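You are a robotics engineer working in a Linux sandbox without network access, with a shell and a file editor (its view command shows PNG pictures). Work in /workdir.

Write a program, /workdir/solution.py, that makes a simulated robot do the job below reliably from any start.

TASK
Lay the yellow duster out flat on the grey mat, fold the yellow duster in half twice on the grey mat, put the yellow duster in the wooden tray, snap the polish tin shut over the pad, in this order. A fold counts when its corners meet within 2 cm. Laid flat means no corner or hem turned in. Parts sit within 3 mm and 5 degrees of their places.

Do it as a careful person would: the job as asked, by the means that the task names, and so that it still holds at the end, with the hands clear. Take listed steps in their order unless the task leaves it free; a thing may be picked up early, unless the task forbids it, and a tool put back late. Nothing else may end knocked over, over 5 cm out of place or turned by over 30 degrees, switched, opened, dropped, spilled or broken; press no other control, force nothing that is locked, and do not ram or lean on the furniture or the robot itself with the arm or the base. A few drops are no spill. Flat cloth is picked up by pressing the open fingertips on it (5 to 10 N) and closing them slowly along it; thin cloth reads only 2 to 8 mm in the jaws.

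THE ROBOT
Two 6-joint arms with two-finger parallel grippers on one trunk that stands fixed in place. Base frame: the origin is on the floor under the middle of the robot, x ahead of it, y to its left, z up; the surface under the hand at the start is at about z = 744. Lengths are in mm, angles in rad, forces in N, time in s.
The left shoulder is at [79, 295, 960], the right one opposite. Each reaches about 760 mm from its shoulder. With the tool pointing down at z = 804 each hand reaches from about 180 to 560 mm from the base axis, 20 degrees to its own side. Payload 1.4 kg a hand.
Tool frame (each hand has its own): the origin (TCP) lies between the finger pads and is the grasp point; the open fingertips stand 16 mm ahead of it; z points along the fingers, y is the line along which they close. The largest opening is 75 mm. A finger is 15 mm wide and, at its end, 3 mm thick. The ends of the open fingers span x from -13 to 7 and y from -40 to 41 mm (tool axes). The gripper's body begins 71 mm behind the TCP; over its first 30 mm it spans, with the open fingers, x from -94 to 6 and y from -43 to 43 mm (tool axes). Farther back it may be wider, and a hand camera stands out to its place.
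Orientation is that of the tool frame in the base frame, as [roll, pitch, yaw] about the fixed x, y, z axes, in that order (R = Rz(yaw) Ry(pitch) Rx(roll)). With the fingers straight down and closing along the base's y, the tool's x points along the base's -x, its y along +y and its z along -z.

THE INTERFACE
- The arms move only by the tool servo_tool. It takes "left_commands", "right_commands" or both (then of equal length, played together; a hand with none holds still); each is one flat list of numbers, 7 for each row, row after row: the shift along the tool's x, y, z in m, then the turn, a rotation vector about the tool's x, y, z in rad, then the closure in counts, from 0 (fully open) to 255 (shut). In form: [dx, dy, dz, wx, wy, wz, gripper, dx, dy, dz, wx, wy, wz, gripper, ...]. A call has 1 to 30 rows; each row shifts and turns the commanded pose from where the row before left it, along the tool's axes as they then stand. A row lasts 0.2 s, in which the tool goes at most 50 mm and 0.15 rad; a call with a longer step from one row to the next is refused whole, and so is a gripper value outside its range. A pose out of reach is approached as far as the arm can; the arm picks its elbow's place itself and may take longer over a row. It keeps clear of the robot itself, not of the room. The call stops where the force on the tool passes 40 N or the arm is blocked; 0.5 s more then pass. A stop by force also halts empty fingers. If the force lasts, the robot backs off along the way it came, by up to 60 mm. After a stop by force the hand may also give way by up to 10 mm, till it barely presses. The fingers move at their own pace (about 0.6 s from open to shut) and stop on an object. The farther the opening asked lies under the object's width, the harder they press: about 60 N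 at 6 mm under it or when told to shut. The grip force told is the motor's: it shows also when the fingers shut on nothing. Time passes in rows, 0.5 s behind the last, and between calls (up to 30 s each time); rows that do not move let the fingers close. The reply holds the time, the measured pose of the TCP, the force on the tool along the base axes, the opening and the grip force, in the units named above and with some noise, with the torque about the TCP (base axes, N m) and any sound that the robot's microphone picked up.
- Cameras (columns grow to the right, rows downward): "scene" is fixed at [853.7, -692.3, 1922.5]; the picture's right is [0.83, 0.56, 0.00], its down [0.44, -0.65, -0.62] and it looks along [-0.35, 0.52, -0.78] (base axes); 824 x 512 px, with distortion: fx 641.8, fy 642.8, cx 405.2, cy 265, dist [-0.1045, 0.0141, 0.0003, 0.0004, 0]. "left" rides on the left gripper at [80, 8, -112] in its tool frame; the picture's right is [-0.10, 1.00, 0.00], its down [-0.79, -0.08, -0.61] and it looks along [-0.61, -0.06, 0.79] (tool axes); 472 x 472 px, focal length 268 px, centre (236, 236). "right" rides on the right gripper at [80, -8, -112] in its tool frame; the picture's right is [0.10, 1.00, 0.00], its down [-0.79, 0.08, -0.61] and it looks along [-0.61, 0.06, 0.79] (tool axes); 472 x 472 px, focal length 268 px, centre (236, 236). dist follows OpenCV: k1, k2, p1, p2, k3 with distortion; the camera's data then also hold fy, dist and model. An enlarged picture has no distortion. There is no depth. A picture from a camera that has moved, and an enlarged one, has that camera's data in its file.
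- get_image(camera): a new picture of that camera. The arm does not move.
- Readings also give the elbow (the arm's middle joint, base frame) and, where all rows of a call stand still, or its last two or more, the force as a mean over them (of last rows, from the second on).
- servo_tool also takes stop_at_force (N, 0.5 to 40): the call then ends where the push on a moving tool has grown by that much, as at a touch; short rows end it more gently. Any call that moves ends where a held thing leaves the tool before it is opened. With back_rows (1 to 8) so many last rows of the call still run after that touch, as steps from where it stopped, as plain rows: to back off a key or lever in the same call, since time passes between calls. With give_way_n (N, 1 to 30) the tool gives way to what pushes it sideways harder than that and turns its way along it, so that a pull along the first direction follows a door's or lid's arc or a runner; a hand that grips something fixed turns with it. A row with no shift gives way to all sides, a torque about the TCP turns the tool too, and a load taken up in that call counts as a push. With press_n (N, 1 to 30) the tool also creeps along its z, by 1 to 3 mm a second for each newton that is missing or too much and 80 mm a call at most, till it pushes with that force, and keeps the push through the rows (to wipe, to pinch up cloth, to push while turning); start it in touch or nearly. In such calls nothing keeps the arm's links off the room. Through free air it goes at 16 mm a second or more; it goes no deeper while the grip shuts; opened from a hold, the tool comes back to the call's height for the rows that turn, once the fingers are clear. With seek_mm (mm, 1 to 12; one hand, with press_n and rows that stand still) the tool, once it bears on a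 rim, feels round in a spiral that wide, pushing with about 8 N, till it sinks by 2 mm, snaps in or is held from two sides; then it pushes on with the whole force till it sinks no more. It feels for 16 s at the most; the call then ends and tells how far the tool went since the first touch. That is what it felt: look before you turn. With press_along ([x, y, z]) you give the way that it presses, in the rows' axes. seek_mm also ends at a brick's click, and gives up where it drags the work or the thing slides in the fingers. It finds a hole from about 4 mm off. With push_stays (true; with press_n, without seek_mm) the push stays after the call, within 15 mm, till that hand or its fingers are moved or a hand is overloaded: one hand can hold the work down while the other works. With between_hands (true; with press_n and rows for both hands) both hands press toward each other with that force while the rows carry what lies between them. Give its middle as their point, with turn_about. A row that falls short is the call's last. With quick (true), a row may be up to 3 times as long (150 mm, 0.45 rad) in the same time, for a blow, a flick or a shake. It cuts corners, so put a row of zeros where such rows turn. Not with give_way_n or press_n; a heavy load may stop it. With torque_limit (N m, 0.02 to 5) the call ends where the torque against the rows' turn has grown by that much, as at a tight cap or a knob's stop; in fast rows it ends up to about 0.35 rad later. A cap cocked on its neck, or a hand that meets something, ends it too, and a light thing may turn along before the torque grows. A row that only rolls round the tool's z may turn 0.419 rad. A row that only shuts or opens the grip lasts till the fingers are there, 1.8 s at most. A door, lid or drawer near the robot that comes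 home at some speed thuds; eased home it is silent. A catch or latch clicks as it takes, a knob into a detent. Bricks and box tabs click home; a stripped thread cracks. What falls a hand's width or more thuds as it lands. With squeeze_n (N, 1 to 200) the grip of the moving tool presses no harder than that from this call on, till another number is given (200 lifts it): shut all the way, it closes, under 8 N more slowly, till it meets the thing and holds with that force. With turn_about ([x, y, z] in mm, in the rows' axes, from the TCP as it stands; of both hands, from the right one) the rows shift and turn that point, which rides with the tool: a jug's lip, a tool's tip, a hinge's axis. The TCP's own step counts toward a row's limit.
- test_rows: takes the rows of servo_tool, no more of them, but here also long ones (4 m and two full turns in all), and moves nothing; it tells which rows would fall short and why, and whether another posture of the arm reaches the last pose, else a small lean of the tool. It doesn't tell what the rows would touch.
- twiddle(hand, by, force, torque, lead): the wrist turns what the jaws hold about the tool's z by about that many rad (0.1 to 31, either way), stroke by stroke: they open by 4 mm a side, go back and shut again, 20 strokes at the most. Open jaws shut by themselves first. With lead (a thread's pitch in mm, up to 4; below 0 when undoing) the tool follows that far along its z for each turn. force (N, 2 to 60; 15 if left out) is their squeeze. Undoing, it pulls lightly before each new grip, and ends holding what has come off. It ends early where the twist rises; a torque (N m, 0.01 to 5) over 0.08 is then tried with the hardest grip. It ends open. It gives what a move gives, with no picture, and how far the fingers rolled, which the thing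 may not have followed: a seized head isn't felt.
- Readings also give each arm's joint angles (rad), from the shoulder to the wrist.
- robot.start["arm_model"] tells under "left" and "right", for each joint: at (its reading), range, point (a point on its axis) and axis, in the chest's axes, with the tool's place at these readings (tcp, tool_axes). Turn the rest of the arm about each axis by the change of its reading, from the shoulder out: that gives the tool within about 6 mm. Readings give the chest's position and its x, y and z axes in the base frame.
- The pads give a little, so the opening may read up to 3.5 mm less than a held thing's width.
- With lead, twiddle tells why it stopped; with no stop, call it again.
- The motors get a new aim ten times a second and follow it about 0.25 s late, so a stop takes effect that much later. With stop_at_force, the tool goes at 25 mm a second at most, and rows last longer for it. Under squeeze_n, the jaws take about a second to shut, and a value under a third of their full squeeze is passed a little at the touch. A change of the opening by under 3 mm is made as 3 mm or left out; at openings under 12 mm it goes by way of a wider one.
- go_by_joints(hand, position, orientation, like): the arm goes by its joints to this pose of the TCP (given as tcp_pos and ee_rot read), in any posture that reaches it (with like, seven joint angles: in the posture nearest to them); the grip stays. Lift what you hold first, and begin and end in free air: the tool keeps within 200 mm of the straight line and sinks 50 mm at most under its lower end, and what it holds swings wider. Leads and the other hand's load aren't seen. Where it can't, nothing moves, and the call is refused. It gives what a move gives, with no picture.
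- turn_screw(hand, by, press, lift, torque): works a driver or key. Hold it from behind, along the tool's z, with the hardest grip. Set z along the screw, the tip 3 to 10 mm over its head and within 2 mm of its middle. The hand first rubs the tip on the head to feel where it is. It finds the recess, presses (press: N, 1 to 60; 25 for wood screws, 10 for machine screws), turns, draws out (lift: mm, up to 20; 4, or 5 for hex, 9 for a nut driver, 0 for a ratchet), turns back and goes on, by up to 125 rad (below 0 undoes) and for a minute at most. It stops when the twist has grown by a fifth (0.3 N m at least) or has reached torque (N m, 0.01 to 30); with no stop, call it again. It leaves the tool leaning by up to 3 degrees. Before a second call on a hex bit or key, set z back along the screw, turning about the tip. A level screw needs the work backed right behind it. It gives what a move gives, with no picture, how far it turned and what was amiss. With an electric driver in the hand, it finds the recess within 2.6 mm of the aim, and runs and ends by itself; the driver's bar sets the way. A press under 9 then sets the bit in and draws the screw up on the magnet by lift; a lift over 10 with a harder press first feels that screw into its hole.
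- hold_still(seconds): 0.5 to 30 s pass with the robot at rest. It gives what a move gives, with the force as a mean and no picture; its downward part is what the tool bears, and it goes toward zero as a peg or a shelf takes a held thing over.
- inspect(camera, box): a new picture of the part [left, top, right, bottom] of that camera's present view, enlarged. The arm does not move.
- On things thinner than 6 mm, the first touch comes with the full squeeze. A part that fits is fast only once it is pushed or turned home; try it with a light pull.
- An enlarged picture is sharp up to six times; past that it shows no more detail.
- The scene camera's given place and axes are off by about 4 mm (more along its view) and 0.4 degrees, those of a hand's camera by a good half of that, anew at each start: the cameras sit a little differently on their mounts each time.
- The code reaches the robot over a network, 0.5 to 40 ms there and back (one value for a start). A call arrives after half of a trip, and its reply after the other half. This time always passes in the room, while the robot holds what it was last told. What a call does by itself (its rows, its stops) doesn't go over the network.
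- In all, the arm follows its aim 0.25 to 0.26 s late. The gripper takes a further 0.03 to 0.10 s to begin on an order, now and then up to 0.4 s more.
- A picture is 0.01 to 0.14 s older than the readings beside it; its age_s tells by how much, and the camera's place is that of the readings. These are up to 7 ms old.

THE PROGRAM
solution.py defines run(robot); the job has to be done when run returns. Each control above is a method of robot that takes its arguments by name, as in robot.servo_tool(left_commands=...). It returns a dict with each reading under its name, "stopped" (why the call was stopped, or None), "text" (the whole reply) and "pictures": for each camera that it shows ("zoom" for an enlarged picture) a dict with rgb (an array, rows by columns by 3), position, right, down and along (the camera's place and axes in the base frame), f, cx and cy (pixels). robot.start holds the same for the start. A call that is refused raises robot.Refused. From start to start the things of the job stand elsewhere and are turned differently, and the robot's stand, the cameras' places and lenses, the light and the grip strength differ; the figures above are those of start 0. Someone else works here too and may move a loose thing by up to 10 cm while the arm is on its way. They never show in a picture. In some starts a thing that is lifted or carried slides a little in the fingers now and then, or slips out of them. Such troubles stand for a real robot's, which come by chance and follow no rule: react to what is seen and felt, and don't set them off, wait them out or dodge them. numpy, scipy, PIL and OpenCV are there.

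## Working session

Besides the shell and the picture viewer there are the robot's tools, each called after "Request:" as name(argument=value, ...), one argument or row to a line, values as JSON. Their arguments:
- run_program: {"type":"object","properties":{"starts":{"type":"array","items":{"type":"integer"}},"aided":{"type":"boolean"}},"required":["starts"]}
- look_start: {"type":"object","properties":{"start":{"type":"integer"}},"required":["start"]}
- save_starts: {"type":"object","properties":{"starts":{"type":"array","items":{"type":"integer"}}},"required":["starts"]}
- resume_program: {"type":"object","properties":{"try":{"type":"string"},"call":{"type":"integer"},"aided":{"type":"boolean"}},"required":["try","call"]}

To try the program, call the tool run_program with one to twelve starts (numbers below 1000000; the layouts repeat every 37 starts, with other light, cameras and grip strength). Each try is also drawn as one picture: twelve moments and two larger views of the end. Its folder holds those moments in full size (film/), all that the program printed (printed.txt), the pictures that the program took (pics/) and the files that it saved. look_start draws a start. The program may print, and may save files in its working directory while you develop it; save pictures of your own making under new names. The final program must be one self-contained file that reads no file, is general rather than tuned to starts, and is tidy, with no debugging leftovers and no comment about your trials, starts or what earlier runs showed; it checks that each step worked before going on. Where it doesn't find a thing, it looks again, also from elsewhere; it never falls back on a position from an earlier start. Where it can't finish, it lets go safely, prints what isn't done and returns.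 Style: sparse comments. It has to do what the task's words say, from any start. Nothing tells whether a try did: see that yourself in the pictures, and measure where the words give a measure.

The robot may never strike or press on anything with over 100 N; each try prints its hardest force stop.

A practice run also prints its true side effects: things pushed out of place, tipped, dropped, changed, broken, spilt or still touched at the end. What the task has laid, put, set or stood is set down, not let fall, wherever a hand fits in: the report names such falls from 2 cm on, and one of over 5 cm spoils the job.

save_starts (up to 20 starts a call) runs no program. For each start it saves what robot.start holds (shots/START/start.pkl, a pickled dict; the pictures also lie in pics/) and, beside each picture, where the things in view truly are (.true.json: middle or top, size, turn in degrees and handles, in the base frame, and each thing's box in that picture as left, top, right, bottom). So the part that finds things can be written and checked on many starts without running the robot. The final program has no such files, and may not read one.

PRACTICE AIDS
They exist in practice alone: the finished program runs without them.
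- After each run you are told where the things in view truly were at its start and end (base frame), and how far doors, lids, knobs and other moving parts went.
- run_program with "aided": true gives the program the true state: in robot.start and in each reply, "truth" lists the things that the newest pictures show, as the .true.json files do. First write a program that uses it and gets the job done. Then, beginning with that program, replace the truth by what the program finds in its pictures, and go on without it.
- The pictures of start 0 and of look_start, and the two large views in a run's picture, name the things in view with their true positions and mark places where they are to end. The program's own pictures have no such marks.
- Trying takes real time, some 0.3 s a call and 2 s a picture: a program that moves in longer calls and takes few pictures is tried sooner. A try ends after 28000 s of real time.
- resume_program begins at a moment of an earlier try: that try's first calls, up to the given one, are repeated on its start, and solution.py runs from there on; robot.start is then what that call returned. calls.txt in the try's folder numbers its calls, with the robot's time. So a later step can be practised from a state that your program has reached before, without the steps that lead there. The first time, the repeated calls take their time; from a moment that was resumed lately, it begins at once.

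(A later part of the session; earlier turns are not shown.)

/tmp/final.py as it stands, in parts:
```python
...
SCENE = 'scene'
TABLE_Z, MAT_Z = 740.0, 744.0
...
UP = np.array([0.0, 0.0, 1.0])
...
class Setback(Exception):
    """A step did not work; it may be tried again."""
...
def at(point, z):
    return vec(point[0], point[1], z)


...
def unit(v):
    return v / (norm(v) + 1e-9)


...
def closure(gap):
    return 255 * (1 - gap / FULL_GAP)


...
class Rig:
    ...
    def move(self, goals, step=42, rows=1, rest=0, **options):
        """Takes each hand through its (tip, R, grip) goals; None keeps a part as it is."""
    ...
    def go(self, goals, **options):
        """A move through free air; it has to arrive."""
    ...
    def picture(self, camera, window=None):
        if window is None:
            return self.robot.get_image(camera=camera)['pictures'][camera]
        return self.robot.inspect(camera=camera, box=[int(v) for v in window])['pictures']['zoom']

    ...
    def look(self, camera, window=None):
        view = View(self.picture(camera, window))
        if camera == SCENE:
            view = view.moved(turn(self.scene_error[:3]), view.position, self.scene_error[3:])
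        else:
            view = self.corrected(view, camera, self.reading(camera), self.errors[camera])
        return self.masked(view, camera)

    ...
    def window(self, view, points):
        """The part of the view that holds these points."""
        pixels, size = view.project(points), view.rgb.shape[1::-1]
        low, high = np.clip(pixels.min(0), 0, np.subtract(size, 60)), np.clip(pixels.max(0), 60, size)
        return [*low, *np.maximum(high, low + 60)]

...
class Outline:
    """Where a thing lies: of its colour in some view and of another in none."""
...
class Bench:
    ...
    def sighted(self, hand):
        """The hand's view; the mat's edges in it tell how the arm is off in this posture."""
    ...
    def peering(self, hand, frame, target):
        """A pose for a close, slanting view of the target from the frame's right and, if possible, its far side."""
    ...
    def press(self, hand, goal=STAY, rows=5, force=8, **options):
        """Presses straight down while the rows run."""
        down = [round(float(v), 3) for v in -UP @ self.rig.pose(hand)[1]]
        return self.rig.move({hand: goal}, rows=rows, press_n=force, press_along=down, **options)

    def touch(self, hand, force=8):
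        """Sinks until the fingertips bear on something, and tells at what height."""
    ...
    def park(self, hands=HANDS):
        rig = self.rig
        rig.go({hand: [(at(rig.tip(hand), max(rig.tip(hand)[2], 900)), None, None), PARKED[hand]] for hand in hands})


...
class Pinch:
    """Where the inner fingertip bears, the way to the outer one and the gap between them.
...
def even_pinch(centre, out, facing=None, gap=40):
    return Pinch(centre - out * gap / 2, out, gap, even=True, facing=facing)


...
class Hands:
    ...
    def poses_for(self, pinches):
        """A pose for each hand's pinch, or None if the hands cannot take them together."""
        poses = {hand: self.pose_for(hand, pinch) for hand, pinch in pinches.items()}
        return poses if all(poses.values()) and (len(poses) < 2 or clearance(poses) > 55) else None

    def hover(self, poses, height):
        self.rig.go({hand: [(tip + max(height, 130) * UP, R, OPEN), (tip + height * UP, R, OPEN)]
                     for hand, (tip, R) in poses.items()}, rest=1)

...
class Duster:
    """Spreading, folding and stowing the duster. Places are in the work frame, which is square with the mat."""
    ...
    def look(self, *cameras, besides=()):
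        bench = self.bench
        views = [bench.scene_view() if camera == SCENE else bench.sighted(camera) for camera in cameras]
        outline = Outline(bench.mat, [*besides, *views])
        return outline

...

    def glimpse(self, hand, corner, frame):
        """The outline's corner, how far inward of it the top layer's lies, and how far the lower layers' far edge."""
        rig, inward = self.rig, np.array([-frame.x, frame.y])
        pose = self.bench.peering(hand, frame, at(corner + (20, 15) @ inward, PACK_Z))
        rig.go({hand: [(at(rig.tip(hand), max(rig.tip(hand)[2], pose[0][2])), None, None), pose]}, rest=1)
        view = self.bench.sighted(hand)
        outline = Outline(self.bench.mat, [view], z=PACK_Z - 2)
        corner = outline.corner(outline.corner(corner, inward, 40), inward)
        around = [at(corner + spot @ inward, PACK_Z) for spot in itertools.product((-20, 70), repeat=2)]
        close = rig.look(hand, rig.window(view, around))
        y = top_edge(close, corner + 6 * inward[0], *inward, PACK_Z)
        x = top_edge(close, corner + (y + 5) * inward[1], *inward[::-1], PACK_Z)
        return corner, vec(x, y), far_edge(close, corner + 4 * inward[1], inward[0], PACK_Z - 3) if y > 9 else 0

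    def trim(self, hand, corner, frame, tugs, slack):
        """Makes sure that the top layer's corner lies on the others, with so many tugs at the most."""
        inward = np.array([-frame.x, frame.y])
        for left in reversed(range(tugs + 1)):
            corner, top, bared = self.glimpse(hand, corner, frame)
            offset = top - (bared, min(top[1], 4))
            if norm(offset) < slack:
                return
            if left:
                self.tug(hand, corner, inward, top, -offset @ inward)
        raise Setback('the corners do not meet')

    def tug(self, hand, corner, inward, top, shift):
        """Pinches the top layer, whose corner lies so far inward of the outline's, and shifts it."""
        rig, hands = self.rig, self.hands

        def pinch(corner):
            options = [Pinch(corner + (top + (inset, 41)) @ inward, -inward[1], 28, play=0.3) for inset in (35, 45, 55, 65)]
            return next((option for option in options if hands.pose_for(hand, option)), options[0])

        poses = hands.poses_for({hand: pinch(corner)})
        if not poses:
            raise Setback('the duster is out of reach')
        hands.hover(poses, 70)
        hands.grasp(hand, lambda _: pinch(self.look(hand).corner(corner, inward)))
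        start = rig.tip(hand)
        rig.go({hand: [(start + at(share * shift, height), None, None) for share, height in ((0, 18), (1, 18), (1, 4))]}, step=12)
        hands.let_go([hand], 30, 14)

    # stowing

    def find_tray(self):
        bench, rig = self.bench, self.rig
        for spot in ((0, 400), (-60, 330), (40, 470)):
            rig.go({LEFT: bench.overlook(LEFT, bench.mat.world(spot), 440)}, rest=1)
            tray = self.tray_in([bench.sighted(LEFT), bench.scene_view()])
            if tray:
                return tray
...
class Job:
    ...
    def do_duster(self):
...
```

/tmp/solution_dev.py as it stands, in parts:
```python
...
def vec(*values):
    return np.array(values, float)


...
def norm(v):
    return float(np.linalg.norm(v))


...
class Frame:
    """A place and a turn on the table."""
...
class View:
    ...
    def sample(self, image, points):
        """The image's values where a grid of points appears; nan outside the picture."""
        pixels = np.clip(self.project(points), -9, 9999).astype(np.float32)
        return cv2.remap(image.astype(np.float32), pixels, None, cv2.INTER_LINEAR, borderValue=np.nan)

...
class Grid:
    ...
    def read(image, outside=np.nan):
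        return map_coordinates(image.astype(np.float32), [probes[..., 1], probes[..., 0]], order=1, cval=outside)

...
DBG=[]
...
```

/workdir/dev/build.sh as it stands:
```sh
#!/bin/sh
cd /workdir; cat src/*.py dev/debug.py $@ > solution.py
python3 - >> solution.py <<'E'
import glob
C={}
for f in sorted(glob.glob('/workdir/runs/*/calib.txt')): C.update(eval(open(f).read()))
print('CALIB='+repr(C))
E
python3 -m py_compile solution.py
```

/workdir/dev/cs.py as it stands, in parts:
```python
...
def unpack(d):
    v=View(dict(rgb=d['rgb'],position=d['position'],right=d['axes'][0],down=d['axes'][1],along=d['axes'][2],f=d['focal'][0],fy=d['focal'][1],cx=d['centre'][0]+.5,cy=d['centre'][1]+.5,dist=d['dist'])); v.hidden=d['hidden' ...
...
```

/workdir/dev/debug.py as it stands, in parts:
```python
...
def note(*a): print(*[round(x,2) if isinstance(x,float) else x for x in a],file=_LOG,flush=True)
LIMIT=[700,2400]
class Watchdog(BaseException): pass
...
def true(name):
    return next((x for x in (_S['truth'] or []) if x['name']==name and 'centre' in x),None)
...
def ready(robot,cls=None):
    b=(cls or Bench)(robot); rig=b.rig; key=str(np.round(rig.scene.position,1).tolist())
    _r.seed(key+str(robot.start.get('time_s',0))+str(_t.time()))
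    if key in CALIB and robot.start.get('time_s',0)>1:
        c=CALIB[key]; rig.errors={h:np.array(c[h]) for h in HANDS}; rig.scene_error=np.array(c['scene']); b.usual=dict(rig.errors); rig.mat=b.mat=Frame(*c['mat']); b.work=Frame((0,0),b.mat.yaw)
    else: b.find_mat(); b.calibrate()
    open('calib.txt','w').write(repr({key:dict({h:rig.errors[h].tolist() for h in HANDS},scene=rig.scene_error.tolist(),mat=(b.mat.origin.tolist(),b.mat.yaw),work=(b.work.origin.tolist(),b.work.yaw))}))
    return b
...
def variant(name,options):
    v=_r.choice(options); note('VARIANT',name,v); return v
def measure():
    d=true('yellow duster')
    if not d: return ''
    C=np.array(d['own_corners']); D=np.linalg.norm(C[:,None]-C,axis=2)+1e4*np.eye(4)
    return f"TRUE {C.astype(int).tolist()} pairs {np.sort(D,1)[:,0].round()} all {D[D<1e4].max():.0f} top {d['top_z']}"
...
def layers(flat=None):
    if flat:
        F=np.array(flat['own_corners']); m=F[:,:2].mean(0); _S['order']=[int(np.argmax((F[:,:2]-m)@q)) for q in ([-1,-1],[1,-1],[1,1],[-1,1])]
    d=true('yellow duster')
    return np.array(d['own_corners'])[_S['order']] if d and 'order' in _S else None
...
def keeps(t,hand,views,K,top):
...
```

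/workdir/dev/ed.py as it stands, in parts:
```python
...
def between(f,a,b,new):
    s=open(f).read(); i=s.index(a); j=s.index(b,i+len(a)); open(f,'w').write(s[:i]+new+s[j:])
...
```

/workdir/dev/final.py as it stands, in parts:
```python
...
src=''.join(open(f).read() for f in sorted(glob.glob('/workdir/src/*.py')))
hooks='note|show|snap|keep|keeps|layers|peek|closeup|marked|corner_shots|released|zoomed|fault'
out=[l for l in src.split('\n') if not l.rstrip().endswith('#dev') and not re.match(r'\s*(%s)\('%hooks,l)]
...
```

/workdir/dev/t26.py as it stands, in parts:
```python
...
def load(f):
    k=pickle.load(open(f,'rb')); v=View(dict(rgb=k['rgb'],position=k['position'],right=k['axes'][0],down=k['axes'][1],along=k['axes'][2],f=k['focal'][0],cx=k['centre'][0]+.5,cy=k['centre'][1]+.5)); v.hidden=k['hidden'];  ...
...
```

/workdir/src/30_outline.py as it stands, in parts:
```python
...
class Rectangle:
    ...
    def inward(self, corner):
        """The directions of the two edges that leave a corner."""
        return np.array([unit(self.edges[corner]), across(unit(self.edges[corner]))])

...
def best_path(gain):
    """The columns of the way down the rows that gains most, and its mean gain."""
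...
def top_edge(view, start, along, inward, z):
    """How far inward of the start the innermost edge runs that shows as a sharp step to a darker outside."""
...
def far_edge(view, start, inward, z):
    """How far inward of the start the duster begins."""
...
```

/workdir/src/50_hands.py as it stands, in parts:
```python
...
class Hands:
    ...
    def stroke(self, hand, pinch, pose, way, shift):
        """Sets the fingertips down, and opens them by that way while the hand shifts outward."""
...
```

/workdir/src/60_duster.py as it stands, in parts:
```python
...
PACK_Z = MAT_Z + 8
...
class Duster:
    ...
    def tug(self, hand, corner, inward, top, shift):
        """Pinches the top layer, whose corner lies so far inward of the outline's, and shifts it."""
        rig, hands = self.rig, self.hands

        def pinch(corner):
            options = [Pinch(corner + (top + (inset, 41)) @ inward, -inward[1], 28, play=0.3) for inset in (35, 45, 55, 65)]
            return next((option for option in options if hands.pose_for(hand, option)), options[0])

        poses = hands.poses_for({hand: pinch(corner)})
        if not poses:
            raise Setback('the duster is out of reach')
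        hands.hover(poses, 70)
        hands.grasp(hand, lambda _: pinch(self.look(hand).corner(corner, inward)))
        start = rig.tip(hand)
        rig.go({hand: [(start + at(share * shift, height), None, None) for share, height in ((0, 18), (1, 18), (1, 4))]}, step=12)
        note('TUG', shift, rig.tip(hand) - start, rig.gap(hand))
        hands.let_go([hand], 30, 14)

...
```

```bash
cd /workdir; cat src/20_rig.py; sed -n 270,284p src/60_duster.py; grep -n "def tried" -A16 src/*.py; sed -n 1,30p src/00_geometry.py
```

```text
# ---------------------------------------------------------------- the robot

def box(xs, ys, zs):
    return np.array(list(itertools.product(xs, ys, zs)), float)


def closure(gap):
    return 255 * (1 - gap / FULL_GAP)


SHUT, OPEN = 255.0, 0.0
TRUNK_PLATE = box((-30, 175), (-410, 410), (805, 860))
HAND_BODY = box((-100, 10), (-66, 66), (-62, -200))
PALM = box((-94, 6), (-43, 43), (-71,))
HAND_CAMERA = box((0, 105), (-32, 32), (-92, -150))
FINGER = np.vstack([box((-14, 8), (-1, 5), (18,)), box((-50, 8), (-1, 28), (-62,))])
EYE = vec(80, 0, -112)
WALLS = vec(450, 664)


class Rig:
    """The robot, with its readings corrected by what the cameras showed."""

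    def __init__(self, robot):
        self.robot, self.state = robot, robot.start
        self.errors = {hand: np.zeros(15) for hand in HANDS}
        self.scene_error, self.mat = np.zeros(6), None
        self.scene = View(robot.start['pictures'].get(SCENE) or self.picture(SCENE))
        self.grip = {hand: SHUT if self.state[hand + '_grasp_force'] > 5 else closure(self.gap(hand))
                     for hand in HANDS}

    def gap(self, hand):
        return float(np.clip(self.state[hand + '_finger_gap'], 0, FULL_GAP))

    def force(self, hand):
        return np.array(self.state[hand + '_contact_force'], float)

    def torque(self, hand):
        return np.array(self.state[hand + '_torque'], float)

    def reading(self, hand):
        R = Rotation.from_euler('xyz', self.state[hand + '_ee_rot']).as_matrix()
        return self.state[hand + '_tcp_pos'] + R @ TIP, R

    def pose(self, hand):
        tip, R = with_offsets(hand, *self.reading(hand), self.errors[hand][:6])
        return tip + self.errors[hand][6:9], R

    def tip(self, hand):
        return self.pose(hand)[0]

    def as_read(self, hand, tip, R):
        return with_offsets(hand, tip - self.errors[hand][6:9], R, -self.errors[hand][:6])

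    def reaches(self, hand, tip, R, margin=0.05):
        parts = tip + (np.vstack([EYE, PALM]) - TIP) @ R.T
        if ((parts[:, 0] < [208] + [186] * len(PALM)) & (parts[:, 2] < 895)).any() or posture(hand, tip, R)[2] < 0:
            return False
        return posture(hand, *self.as_read(hand, tip, R))[2] > margin

    def fits(self, hand, tip, R, margin=0.05, leeway=0):
        """Whether the arm reaches the pose and keeps off the walls behind the table and at its left."""
        parts = tip + (np.vstack([HAND_BODY, HAND_CAMERA]) - TIP) @ R.T
        farthest = np.vstack([self.mat.local(parts), self.mat.local(posture(hand, tip, R)[0][3]) + 62])
        return (farthest < WALLS + leeway).all() and self.reaches(hand, tip, R, margin)

    def leaned(self, hand, tip, R, margin=0.05):
        """R, leaned away from the shoulder as far as it takes to reach the tip."""
        axis = at(-across(toward(bearing(hand, tip))), 0)
        for angle in np.arange(0, 1.7, 0.025):
            if self.reaches(hand, tip, turn(axis * angle) @ R, margin):
                return turn(axis * angle) @ R
        return R

    def course(self, goals, step, rows, pace):
        """For each hand the (tip, R, grip) that lead through its goals in short steps."""
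        paths = {hand: [(*self.pose(hand), self.grip[hand])] for hand in goals}
        for stage in range(max(map(len, goals.values()))):
            legs, count = {}, rows
            for hand, path in paths.items():
                goal = goals[hand][stage] if stage < len(goals[hand]) else (None, None, None)
                tip, R, grip = (old if new is None else new for old, new in zip(path[-1], goal))
                moves = goal[0] is not None or goal[1] is not None
                start = attitude(hand, *path[-1][:2])
                spin = attitude(hand, tip, self.leaned(hand, tip, R) if moves else R) - start
                legs[hand] = (path[-1][0], start, path[-1][2], tip - path[-1][0], spin, grip - path[-1][2], moves)
                count = max(count, int(np.ceil(max(norm(tip - path[-1][0]) / step, norm(spin) / 0.13) / pace)))
            for hand, (tip, start, grip, shift, spin, squeeze, moves) in legs.items():
                for share in np.arange(1, count + 1) / count:
                    there, turned = tip + shift * share, from_attitude(start + spin * share)
                    paths[hand].append((there, self.leaned(hand, there, turned, 0.02) if moves else turned,
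                                        grip + squeeze * share))
        return paths

    def move(self, goals, step=42, rows=1, rest=0, **options):
        """Takes each hand through its (tip, R, grip) goals; None keeps a part as it is."""
        goals = {hand: goal if isinstance(goal, list) else [goal] for hand, goal in goals.items()}
        pace = 3 if options.get('quick') else 1
        paths = self.course(goals, step, rows, pace)
        for hand, path in paths.items():
            if min(posture(hand, tip, R)[2] for tip, R, _ in path) < -0.2:
                raise Setback(f'the way is out of the {hand} arm\'s reach')
        read = [[(*self.as_read(hand, tip, R), grip) for tip, R, grip in path] for hand, path in paths.items()]
        commands = []
        for before, after in itertools.pairwise(zip(*read)):
            legs = [(R0, tip1 - R1 @ TIP - tip0 + R0 @ TIP, turn_between(R0, R1), np.clip(grip, 0, 255))
                    for (tip0, R0, _), (tip1, R1, grip) in zip(before, after)]
            size = max(max(norm(shift) / 49, norm(spin) / 0.148) for _, shift, spin, _ in legs)
            parts = max(1, int(np.ceil(size / pace)))
            for part in range(parts):
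                commands.append([[*(shift @ R @ turn(spin * part / parts) / parts / 1000), *(spin / parts), grip]
                                 for R, shift, spin, grip in legs])
        commands += [[[0] * 6 + row[6:] for row in commands[-1]]] * rest
        for first in range(0, len(commands), 30):
            batch = np.round(commands[first:first + 30], 6)
            self.state = self.robot.servo_tool(
                **{hand + '_commands': batch[:, i].ravel().tolist() for i, hand in enumerate(goals)}, **options)
            self.grip.update(zip(goals, batch[-1, :, 6]))
            if self.state['stopped']:
                break
        return self.state['stopped']

    def go(self, goals, **options):
        """A move through free air; it has to arrive."""
        goals = {hand: goal if isinstance(goal, list) else [goal] for hand, goal in goals.items()}
        ends = {hand: goal[-1][0] for hand, goal in goals.items() if goal[-1][0] is not None}
        for _ in range(3):
            stopped = self.move(goals, **options)
            if not stopped and all(norm(self.tip(hand) - end) < 30 for hand, end in ends.items()):
                return
            if 'left the tool' in (stopped or '') and any(self.grip[hand] > 250 and self.gap(hand) < 1 for hand in goals):
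                raise Setback('something slipped out of the fingers')
            goals = {hand: self.remaining(hand, goal) for hand, goal in goals.items()}
        raise Setback('the arm was stopped on its way')

    def remaining(self, hand, goal):
        placed = [i for i, (tip, _, _) in enumerate(goal) if tip is not None]
        return goal[min(placed, key=lambda i: norm(goal[i][0] - self.tip(hand)), default=0):]

    def settle(self, goals, within=1.5):
        for _ in range(3):
            if all(norm(self.tip(hand) - goal[0]) < within for hand, goal in goals.items()):
                break
            self.move(goals)

    def picture(self, camera, window=None):
        if window is None:
            return self.robot.get_image(camera=camera)['pictures'][camera]
        return self.robot.inspect(camera=camera, box=[int(v) for v in window])['pictures']['zoom']

    def corrected(self, view, hand, reading, errors):
        tip, R = with_offsets(hand, *reading, errors[:6])
        view = view.moved(turn(reading[1] @ errors[9:12]), view.position, reading[1] @ errors[12:])
        return view.moved(R @ reading[1].T, reading[0], tip + errors[6:9] - reading[0])

    def look(self, camera, window=None):
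        view = View(self.picture(camera, window))
        if camera == SCENE:
            view = view.moved(turn(self.scene_error[:3]), view.position, self.scene_error[3:])
        else:
            view = self.corrected(view, camera, self.reading(camera), self.errors[camera])
        return self.masked(view, camera)

    def masked(self, view, camera):
        """Marks where the robot itself stands in the picture."""
        scale = view.focal[0] / 268
        view.hide(TRUNK_PLATE, 4 * scale)
        for hand in HANDS:
            tip, R = self.pose(hand)
            parts = [(FINGER + [0, self.gap(hand) / 2, 0]) * [1, side, 1] for side in (-1, 1)] + [HAND_BODY]
            for part in parts + [HAND_CAMERA] * (hand != camera):
                view.hide(tip + (part - TIP) @ R.T, scale * (7 if hand == camera else 2))
            if hand != camera:
                cube = box(*[(-50, 50)] * 3)
                for ends in itertools.pairwise(posture(hand, tip, R)[0][:5]):
                    view.hide(np.vstack([end + cube for end in ends]), 1)
        return view

    def zoom_on(self, points): #dev
        return self.look(SCENE, self.window(self.scene, points)) #dev
 #dev
    def window(self, view, points):
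        """The part of the view that holds these points."""
        pixels, size = view.project(points), view.rgb.shape[1::-1]
        low, high = np.clip(pixels.min(0), 0, np.subtract(size, 60)), np.clip(pixels.max(0), 60, size)
        return [*low, *np.maximum(high, low + 60)]

    def viewpoint(self, hand, target, height, azimuth):
        """A pose from which the hand's camera, about this high above the target, sees it clear of the fingers."""
        options = itertools.product(np.arange(-0.2, 0.9, 0.05), (0.25, 0.15, 0.05), (1, 0.9, 0.8, 0.7))
        for tilt, ahead, scale in sorted(options, key=lambda o: abs(o[0] + 0.1) - 2 * o[1] - 2 * o[2]):
            R, sight = tool(azimuth, tilt), tool(azimuth, tilt + ahead)[:, 2]
            tip = target + sight * scale * height / sight[2] - R @ (EYE - TIP)
            if self.fits(hand, tip, R, 0.08):
                return tip, R
        raise Setback('the arm cannot look there')



    def trail(self):
        """Hangs the duster from both hands and draws it away over the mat, so that its free corners lie nearest."""
        hands = self.hands
        span = hands.span()
        y = min(self.middle, self.mat_y + 215 - span / 2)
        hands.carry(self.stance(span - 5, y), [(480, y, 380)])
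        span = hands.stretch(430)
        snap(self, 'taut')
        y, hem = min(self.middle, self.mat_y + 205 - span / 2), max(self.front + 20, 335)
        stance, stops = self.stance(span, y), np.array([(-75, 385), (-60, 335), (100, 215), (275, 135), (285, 14)])
        hands.carry(stance, [(hem + x, y, height) for x, height in stops])
        outline = self.look(SCENE, *HANDS)
        ahead, aside = self.bench.work.local(outline.rim).T
        length, over = hem + 285 - ahead.min(), aside[ahead < ahead.min() + 120].max() - self.mat_y - MAT_HALF[1]
src/00_geometry.py:29:def tried(times, step, recover):
src/00_geometry.py-30-    """Runs a step until it works."""
src/00_geometry.py-31-    for left in reversed(range(times)):
src/00_geometry.py-32-        try:
src/00_geometry.py-33-            return step()
src/00_geometry.py-34-        except Setback as setback:
src/00_geometry.py-35-            note('SETBACK', setback)
src/00_geometry.py-36-            recover()
src/00_geometry.py-37-            if not left:
src/00_geometry.py-38-                raise
src/00_geometry.py-39-
src/00_geometry.py-40-
src/00_geometry.py-41-# ---------------------------------------------------------------- geometry
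src/00_geometry.py-42-
src/00_geometry.py-43-def vec(*values):
src/00_geometry.py-44-    return np.array(values, float)
src/00_geometry.py-45-
"""Lay out, fold and stow the duster, then snap the polish tin shut over its pad.

Lengths are in mm. A pose is (tip, R): the point between the fingertips and the tool's axes.
"""
import contextlib
import itertools

import cv2
import numpy as np
from scipy.ndimage import gaussian_filter, gaussian_filter1d, map_coordinates
from scipy.optimize import least_squares
from scipy.spatial.transform import Rotation

LEFT, RIGHT = HANDS = ('left', 'right')
SCENE = 'scene'
TABLE_Z, MAT_Z = 740.0, 744.0
MAT_HALF = np.array([240.0, 250.0])
SIDE = 348.0
ARM_BASE = {LEFT: np.array([60.0, 300.0, 960.0]), RIGHT: np.array([60.0, -300.0, 960.0])}
TIP = np.array([0.0, 0.0, 16.0])
UP = np.array([0.0, 0.0, 1.0])
FULL_GAP = 75.0


class Setback(Exception):
    """A step did not work; it may be tried again."""


def tried(times, step, recover):
    """Runs a step until it works."""
```

```bash
cd /workdir; cat > /tmp/e2.py <<'E'
import sys; sys.path.insert(0,'dev'); from ed import *
between(O,"def top_edge(","def far_edge(",'''def top_edge(view, start, along, inward, z):
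    """How far inward of the start the innermost edge runs that shows as a sharp step to a darker outside."""
    ways, depths = np.arange(0, 44, 0.5), np.arange(-14, 54, 0.5)
    points = start + ways[:, None, None] * along + depths[:, None] * inward
    points = np.dstack([points, np.full(points.shape[:2], z)])
    light = np.where(view.sample(view.hidden, points) < 0.5, view.sample(view.light, points), np.nan)
    fine, broad = (gaussian_filter(light, (1.5, width), order=(0, 1)) for width in (0.8, 3))
    step = np.nan_to_num(fine - broad)
    gain = np.clip(step / (1.5 * np.median(abs(step[:, depths > 20])) + 1e-4), -1, 5)
    places = []
    for _ in range(7):
        path, sharpness = best_path(gain)
        if sharpness < 2.4:
            break
        DBG.append((points[np.arange(len(path)), path], sharpness * (gain[np.arange(24), path[:24]].mean() > 2.2), depths[path[:6]].mean())) #dev
        if gain[np.arange(24), path[:24]].mean() > 2.2:
            places.append(depths[path[:6]].mean())
        gain[abs(np.arange(len(depths)) - path[:, None]) < 4] = -1
    return max(places, default=0.0)


''')
E
cat dev/ed.py; head -12 dev/cs.py; python3 /tmp/e2.py; grep -n "def far_edge" -B3 -A8 src/30_outline.py
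```

```text
def sub(f,a,b):
    s=open(f).read(); assert s.count(a)==1,(f,a,s.count(a)); open(f,'w').write(s.replace(a,b))
def between(f,a,b,new):
    s=open(f).read(); i=s.index(a); j=s.index(b,i+len(a)); open(f,'w').write(s[:i]+new+s[j:])
G,C,R,O,B,H,D,T,J=['/workdir/src/'+n+'.py' for n in '00_geometry 10_camera 20_rig 30_outline 40_bench 50_hands 60_duster 70_tin 80_run'.split()]
exec(open('/workdir/dev/lib.py').read())
def unpack(d):
    v=View(dict(rgb=d['rgb'],position=d['position'],right=d['axes'][0],down=d['axes'][1],along=d['axes'][2],f=d['focal'][0],fy=d['focal'][1],cx=d['centre'][0]+.5,cy=d['centre'][1]+.5,dist=d['dist'])); v.hidden=d['hidden']; return v
def widths(view,corner,out):
    grid=Grid(Frame(corner,heading(out)),40,0.5); L=grid.level(MAT_Z+2)
    m=largest(view.sample(view.yellow(),L)>0.5)
    w=m.sum(0)*0.5; tip=np.flatnonzero(w>0.9).max(initial=0)
    ys=[m[:,max(tip-k,0):tip+1].any(1).sum() for k in (5,10,20)]
    return grid.ticks[tip],[float(y)*.5 for y in ys],m
if __name__=='__main__':
  ims=[]
  for f in sorted(glob.glob('runs/*/c*.pkl')):
204-    return max(places, default=0.0)
205-
206-
207:def far_edge(view, start, inward, z):
208-    """How far inward of the start the duster begins."""
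209-    depths = np.arange(-18, 40, 0.5)
210-    points = start + depths[:, None] * inward + np.arange(-1.5, 2)[:, None, None] * across(inward)
211-    bare = view.sample(~view.yellow(), np.dstack([points, np.full(points.shape[:2], z)])) > 0.5
212-    return depths[0] + 0.5 * np.median(bare.sum(1))
213-
214-
```

```bash
cd /workdir; cat dev/lib.py; cat > dev/ge2.py <<'E'
exec(open('/workdir/dev/cs.py').read().split("def widths")[0])
DBG=[]
rows=[]
for f in sorted(glob.glob('runs/*/g*.pkl')):
    g=pickle.load(open(f,'rb')); L=g['L']
    if L is None: continue
    v=unpack(g['views'][1]); K=Frame(*g['corner']); inward=np.array([-K.x,K.y]); corner=K.origin; D=np.linalg.norm(L[:,None]-L,axis=2).max()
    if D>60: continue
    y=top_edge(v,corner+6*inward[0],*inward,PACK_Z)
    x=top_edge(v,corner+(y+5)*inward[1],*inward[::-1],PACK_Z)
    by=min(far_edge(v,corner+s*inward[0],inward[1],PACK_Z-3) for s in (4,10,16))
    bx=[far_edge(v,corner+s*inward[1],inward[0],PACK_Z-3) for s in (by+4,by+10,y+5)]
    Q=(L[:,:2]-corner)@inward.T
    off=vec(x-min(bx),y-by)
    print(f[5:],g['hand'][0],f'D{D:.0f} app{norm(off):.0f} top {x:.0f},{y:.0f} bx',np.round(bx),'by',by,'true rel L4',(Q[3]-Q[:3]).round().astype(int).tolist())
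E
python3 dev/ge2.py
```

```text
import glob,pickle,json,time,sys,os
for _f in sorted(glob.glob('/workdir/src/*.py')): exec(compile(open(_f).read(),_f,'exec'))
np.set_printoptions(linewidth=200,suppress=True,precision=1)
def truth(s): return {x['name']+('_t' if 'top' in x else ''):x for x in json.load(open(f'/workdir/shots/{s}/pics/000_scene.true.json'))['things']}
def shot(s): return pickle.load(open(f'/workdir/shots/{s}/start.pkl','rb'))
052_start14/g40.pkl r D30 app21 top -5,16 bx [-5. -8. -7.] by -4.5 true rel L4 [[-4, 25], [3, 11], [8, 21]]
052_start14/g41.pkl r D30 app22 top 0,15 bx [-4. -8. -6.] by -5.25 true rel L4 [[-4, 25], [3, 11], [8, 21]]
052_start14/g42.pkl r D30 app22 top 0,15 bx [-4. -8. -6.] by -5.25 true rel L4 [[-4, 25], [3, 11], [8, 21]]
052_start15/g42.pkl r D8 app7 top 11,1 bx [8. 9. 9.] by -5.0 true rel L4 [[0, 5], [1, 5], [-4, 6]]
052_start15/g43.pkl r D9 app7 top 12,-0 bx [8. 8. 8.] by -6.5 true rel L4 [[0, 6], [1, 6], [-3, 6]]
052_start15/g44.pkl r D9 app7 top 12,0 bx [8. 8. 8.] by -6.0 true rel L4 [[0, 6], [1, 6], [-3, 6]]
052_start15/g49.pkl l D24 app22 top 4,30 bx [6. 6. 2.] by 8.0 true rel L4 [[-1, 22], [0, 22], [-7, 21]]
052_start15/g50.pkl l D24 app14 top 4,24 bx [1. 2. 1.] by 9.5 true rel L4 [[-2, 10], [0, 10], [-7, 11]]
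052_start15/g51.pkl l D28 app15 top 6,24 bx [1. 3. 3.] by 9.5 true rel L4 [[-2, 7], [0, 7], [-7, 9]]
052_start17/g34.pkl r D35 app32 top 12,0 bx [-14. -14. -12.] by -18.0 true rel L4 [[9, -34], [10, -26], [24, -12]]
052_start17/g35.pkl r D35 app32 top 11,0 bx [-16. -14. -13.] by -18.0 true rel L4 [[9, -34], [10, -26], [24, -12]]
052_start17/g36.pkl r D35 app32 top 11,0 bx [-15. -14. -12.] by -18.0 true rel L4 [[9, -34], [10, -26], [24, -12]]
052_start20/g37.pkl r D20 app18 top 3,13 bx [7. 2. 2.] by -4.5 true rel L4 [[-6, 15], [0, 6], [-1, 15]]
052_start20/g38.pkl r D19 app14 top 10,2 bx [9. 4. 4.] by -11.5 true rel L4 [[-3, 11], [3, 2], [3, 11]]
052_start20/g39.pkl r D18 app14 top 10,-0 bx [9. 4. 4.] by -12.5 true rel L4 [[-2, 9], [3, 0], [3, 10]]
052_start20/g44.pkl l D29 app7 top 0,0 bx [ 8. -4. -4.] by -5.25 true rel L4 [[-12, 24], [-8, 17], [-9, 21]]
052_start20/g45.pkl l D20 app22 top 0,0 bx [  8.  -4. -18.] by -12.75 true rel L4 [[-6, 13], [-3, 11], [-8, 12]]
052_start20/g46.pkl l D28 app12 top 0,0 bx [  8.  -4. -10.] by -7.75 true rel L4 [[-4, 8], [0, 6], [-15, 8]]
052_start21/g40.pkl r D9 app11 top 4,6 bx [3. 0. 0.] by -3.75 true rel L4 [[-2, 4], [1, 6], [3, 4]]
052_start21/g41.pkl r D9 app12 top 4,7 bx [3. 1. 0.] by -4.0 true rel L4 [[-2, 4], [1, 6], [3, 4]]
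052_start21/g42.pkl r D9 app12 top 4,8 bx [4. 1. 0.] by -4.0 true rel L4 [[-2, 4], [1, 6], [3, 4]]
052_start24/g37.pkl r D19 app10 top 3,-8 bx [4. 4. 3.] by -18.0 true rel L4 [[-4, -8], [2, -9], [-3, 10]]
052_start24/g42.pkl l D21 app20 top 3,19 bx [6. 4. 2.] by -0.5 true rel L4 [[-2, -1], [2, -1], [-2, 19]]
052_start25/g40.pkl r D15 app16 top 15,10 bx [5. 5. 4.] by -3.0 true rel L4 [[9, 8], [10, 2], [10, 11]]
052_start25/g41.pkl r D11 app13 top 8,8 bx [4. 4. 4.] by -3.5 true rel L4 [[0, 8], [1, 2], [2, 11]]
052_start25/g42.pkl r D11 app12 top 8,9 bx [4. 4. 4.] by -2.5 true rel L4 [[0, 8], [1, 2], [2, 11]]
052_start25/g47.pkl l D22 app25 top 0,0 bx [  3.  -6. -18.] by -18.0 true rel L4 [[-2, 21], [-2, 17], [1, 21]]
052_start25/g48.pkl l D22 app16 top 0,0 bx [ 10.   2. -10.] by -13.0 true rel L4 [[-2, 21], [-2, 17], [1, 21]]
052_start25/g49.pkl l D17 app22 top 0,0 bx [ 10.   1. -14.] by -16.75 true rel L4 [[0, 16], [-1, 14], [2, 16]]
063_start15/g02.pkl r D9 app10 top 2,9 bx [-0. -0.  0.] by -0.5 true rel L4 [[0, 6], [1, 6], [-3, 6]]
063_start15/g06.pkl l D32 app34 top -6,34 bx [ 0.  0. -8.] by -0.5 true rel L4 [[-8, 29], [-7, 29], [-13, 29]]
063_start15/g08.pkl l D29 app23 top 2,24 bx [ 0.  0. -0.] by 1.5 true rel L4 [[0, 27], [0, 27], [-5, 28]]
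063_start15/g10.pkl l D25 app19 top 6,18 bx [2. 2. 0.] by 0.5 true rel L4 [[2, 20], [2, 20], [-2, 20]]
073_start15/g08.pkl l D13 app13 top 6,10 bx [-2. -2. -2.] by 0.75 true rel L4 [[8, 6], [9, 6], [-1, 10]]
074_start15/g08.pkl l D12 app8 top 8,2 bx [0. 0. 0.] by -0.5 true rel L4 [[7, 3], [9, 3], [0, 4]]
075_start30/g46.pkl r D20 app17 top -2,13 bx [ 6. -1. -1.] by -3.25 true rel L4 [[-13, 11], [-10, 7], [-2, 15]]
075_start30/g55.pkl l D16 app14 top -0,12 bx [ 1.  0. -2.] by -1.5 true rel L4 [[-11, 4], [-8, 2], [0, 11]]
075_start32/g39.pkl r D29 app26 top 21,9 bx [-4. -4. -3.] by 2.0 true rel L4 [[21, 7], [16, 9], [15, 5]]
075_start36/g39.pkl r D20 app16 top -1,12 bx [15.  4. -1.] by -4.0 true rel L4 [[-5, 3], [-4, 4], [-7, 17]]
075_start36/g48.pkl l D17 app16 top 0,14 bx [ 6.  2. -1.] by -2.5 true rel L4 [[-2, 3], [-2, 4], [-1, 16]]
075_start41/g45.pkl r D17 app11 top 10,8 bx [3. 2. 2.] by -0.75 true rel L4 [[7, -6], [8, -9], [-6, -16]]
075_start41/g54.pkl l D19 app3 top 6,-4 bx [6. 4. 7.] by -1.25 true rel L4 [[2, -8], [3, -8], [-9, -16]]
075_start43/g39.pkl r D8 app12 top 2,12 bx [ 0. -1. -0.] by 0.0 true rel L4 [[-4, 0], [-3, -3], [1, -6]]
075_start43/g48.pkl l D7 app3 top 1,2 bx [-1.  0.  0.] by -0.5 true rel L4 [[-4, -1], [-3, -1], [2, -1]]
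075_start47/g37.pkl r D7 app2 top 1,-2 bx [0. 0. 0.] by -0.5 true rel L4 [[-2, -1], [0, -2], [1, -6]]
075_start47/g46.pkl l D9 app1 top 2,-2 bx [1. 1. 1.] by -0.5 true rel L4 [[-3, -1], [-1, -1], [1, -2]]
075_start53/g40.pkl r D24 app23 top 12,18 bx [-0.  0.  0.] by -1.75 true rel L4 [[12, 6], [17, 4], [-5, -7]]
075_start53/g43.pkl r D24 app26 top -2,24 bx [-0. -0. -0.] by -1.75 true rel L4 [[6, 10], [11, 9], [-10, -4]]
075_start53/g45.pkl r D25 app29 top 5,26 bx [1. 2. 0.] by -2.0 true rel L4 [[11, 9], [14, 7], [-5, -5]]
075_start53/g47.pkl r D22 app22 top 5,20 bx [ 0.  0. -0.] by -1.75 true rel L4 [[2, 12], [5, 12], [-13, -1]]
075_start53/g56.pkl l D22 app26 top 2,26 bx [0. 0. 1.] by 0.0 true rel L4 [[4, 12], [7, 12], [-12, 1]]
075_start66/g37.pkl r D22 app19 top -2,18 bx [ 6.  4. -2.] by -0.5 true rel L4 [[-11, 19], [-7, 15], [-10, 13]]
075_start66/g39.pkl r D26 app22 top -4,21 bx [ 3.  0. -4.] by -0.5 true rel L4 [[-10, 22], [-5, 18], [-10, 14]]
```

```bash
cd /workdir; cat > /tmp/e3.py <<'E'
import sys; sys.path.insert(0,'dev'); from ed import *
between(O,"def far_edge(","XXXX" if 0 else "    depths = np.arange(-18",'''def outer_edge(view, start, inward, z):
    """How far inward of the start the duster begins."""
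''')
between(D,"    def glimpse(","    # stowing",'''    def glimpse(self, hand, corner, frame):
        """The lower layers' outermost corner, and how far inward of it the top layer's lies."""
        rig, inward = self.rig, np.array([-frame.x, frame.y])
        pose = self.bench.peering(hand, frame, at(corner + (20, 15) @ inward, PACK_Z))
        rig.go({hand: [(at(rig.tip(hand), max(rig.tip(hand)[2], pose[0][2])), None, None), pose]}, rest=1)
        view = self.bench.sighted(hand)
        outline = Outline(self.bench.mat, [view], z=PACK_Z - 2)
        corner = outline.corner(outline.corner(corner, inward, 40), inward)
        around = [at(corner + spot @ inward, PACK_Z) for spot in itertools.product((-20, 70), repeat=2)]
        close = rig.look(hand, rig.window(view, around))
        DBG.clear() #dev
        y = top_edge(close, corner + 6 * inward[0], *inward, PACK_Z)
        x = top_edge(close, corner + (y + 5) * inward[1], *inward[::-1], PACK_Z)
        keeps(self, hand, [view, close], Frame(corner, frame.yaw), (x, y))
        end = min(outer_edge(close, corner + way * inward[0], inward[1], PACK_Z - 3) for way in (4, 10, 16))
        side = min(outer_edge(close, corner + way * inward[1], inward[0], PACK_Z - 3) for way in (end + 4, end + 10, y + 5))
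        return corner + (side, end) @ inward, vec(x - side, y - end)

    def trim(self, hand, corner, frame, draws, slack):
        """Makes sure that the top layer's corner lies on the others, with so many draws at the most."""
        inward = np.array([-frame.x, frame.y])
        for left in reversed(range(draws + 1)):
            corner, offset = self.glimpse(hand, corner, frame)
            L = layers() #dev
            note('TRIM', hand, left, *([] if L is None else (L[1:] - L[0]).round().astype(int).tolist()), 'offset', offset, 'corner', corner, measure())
            if norm(offset) < slack:
                return
            if left:
                self.draw(hand, corner, inward, offset)
        raise Setback('the corners do not meet')

    def draw(self, hand, corner, inward, offset, kind='A4'):
        """Slides the top layer, whose corner lies so far inward of the others', toward them."""
        rig, hands = self.rig, self.hands
        axis = int(offset[1] > offset[0])
        if kind == 'B':
            inner = corner + (offset + 24) @ inward
            pinch = Pinch(inner, -inward[axis], offset[axis] + 20, play=0.2, thickness=2)
        else:
            pinch = even_pinch(corner + (offset + 30) @ inward, -inward[axis], gap=5)
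        poses = hands.poses_for({hand: pinch})
        if not poses:
            raise Setback('the duster is out of reach')
        hands.hover(poses, 50)
        before = layers() #dev
        shift = -np.maximum(offset - 3, 0) @ inward
        if kind == 'B':
            hands.stroke(hand, pinch, poses[hand], -max(offset[axis] - 2, 6), offset[axis] / 2)
        else:
            tip, R = poses[hand]
            rig.go({hand: (tip + 20 * UP, R, closure(pinch.gap))}, step=30)
            force = int(kind[1])
            self.bench.touch(hand, force)
            start = rig.tip(hand)
            self.bench.press(hand, (start + at(shift + 4 * unit(shift), 0), None, None), rows=5, force=force)
            note('   slid', rig.tip(hand) - start, rig.force(hand))
            rig.move({hand: [(rig.tip(hand) + height * UP, None, None) for height in (15, 90)]})
        rig.picture(SCENE) #dev
        note('DRAW', kind, shift, None if before is None or layers() is None else (layers() - before).round().astype(int).tolist())

''')
s=open('dev/debug.py').read()
if 'def blunted' not in s:
    open('dev/debug.py','a').write('''def blunted(view,index,corner,width,tip):
    _S['img']+=1; d=true('yellow duster'); z=None
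    if d:
        C=np.array(d['own_corners']); c=C[np.linalg.norm(C[:,:2]-corner,axis=1).argmin()]; z=(c-at(corner,MAT_Z)).round().astype(int).tolist()
    cv2.imwrite(f"b{_S['img']:02d}.jpg",cv2.putText(cv2.resize(view.rgb[...,::-1],(330,260)),f'{index} w{width:.0f} {z}',(4,250),0,.6,(255,255,255),2))
    note('BLUNT',_S['img'],index,'width',float(width),'tip',float(tip),'true',z)
''')
sub('dev/final.py',"released|","released|blunted|") if 'blunted' not in open('dev/final.py').read() else 0
E
python3 /tmp/e3.py; grep -n "far_edge" src/*.py
cat > dev/x21.py <<'E'
ROUNDS,TIMES=12,3
V={}
def trial(self,hand,corner,frame,draws,slack):
    inward=np.array([-frame.x,frame.y])
    for k in range(4):
        corner,offset=self.glimpse(hand,corner,frame); L=layers()
        note('TRIM',hand,k,*([] if L is None else (L[1:]-L[0]).round().astype(int).tolist()),'offset',offset,'corner',corner,measure())
        if k==3: raise Watchdog()
        kind=variant('draw',['A4','A7','B','B'] if offset.max()>9 else ['A4','A7'])
        if offset.max()<=9: offset=offset+(vec(0,9) if k%2==0 else vec(9,0))
        self.draw(hand,corner,inward,offset,kind)
Duster.trim=trial
def main(robot):
    LIMIT[:]=[1800,1200]
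    j=Job.__new__(Job); j.bench=ready(robot); j.done=0
    try: j.do_duster()
    except Setback as e: note('GAVE UP',e); j.bench.park()
E
sh dev/build.sh dev/x21.py; python3 dev/final.py /tmp/clean.py
```

```text
undefined set()
unused ['LEFT_EDGE', 'NEAR_EDGE', 'RIGHT_EDGE', 'ground', 'prodding']
unused attrs set()
 in balls {'wrist'}
 in nip {'R', 'tip'}
 in fold_twice {'attempt'}
2043 lines; long [668, 1006, 1541, 1542, 1548, 1576, 1579, 1630, 1709]
```

```bash
cd /workdir; python3 - <<'E'
import sys; sys.path.insert(0,'dev'); from ed import *
sub(D,"        hands.hover(poses, 50)\n        before","        hands.hover(poses, 70)\n        self.bench.sighted(hand)\n        before")
E
sh dev/build.sh dev/x21.py
```

```text
(no output)
```

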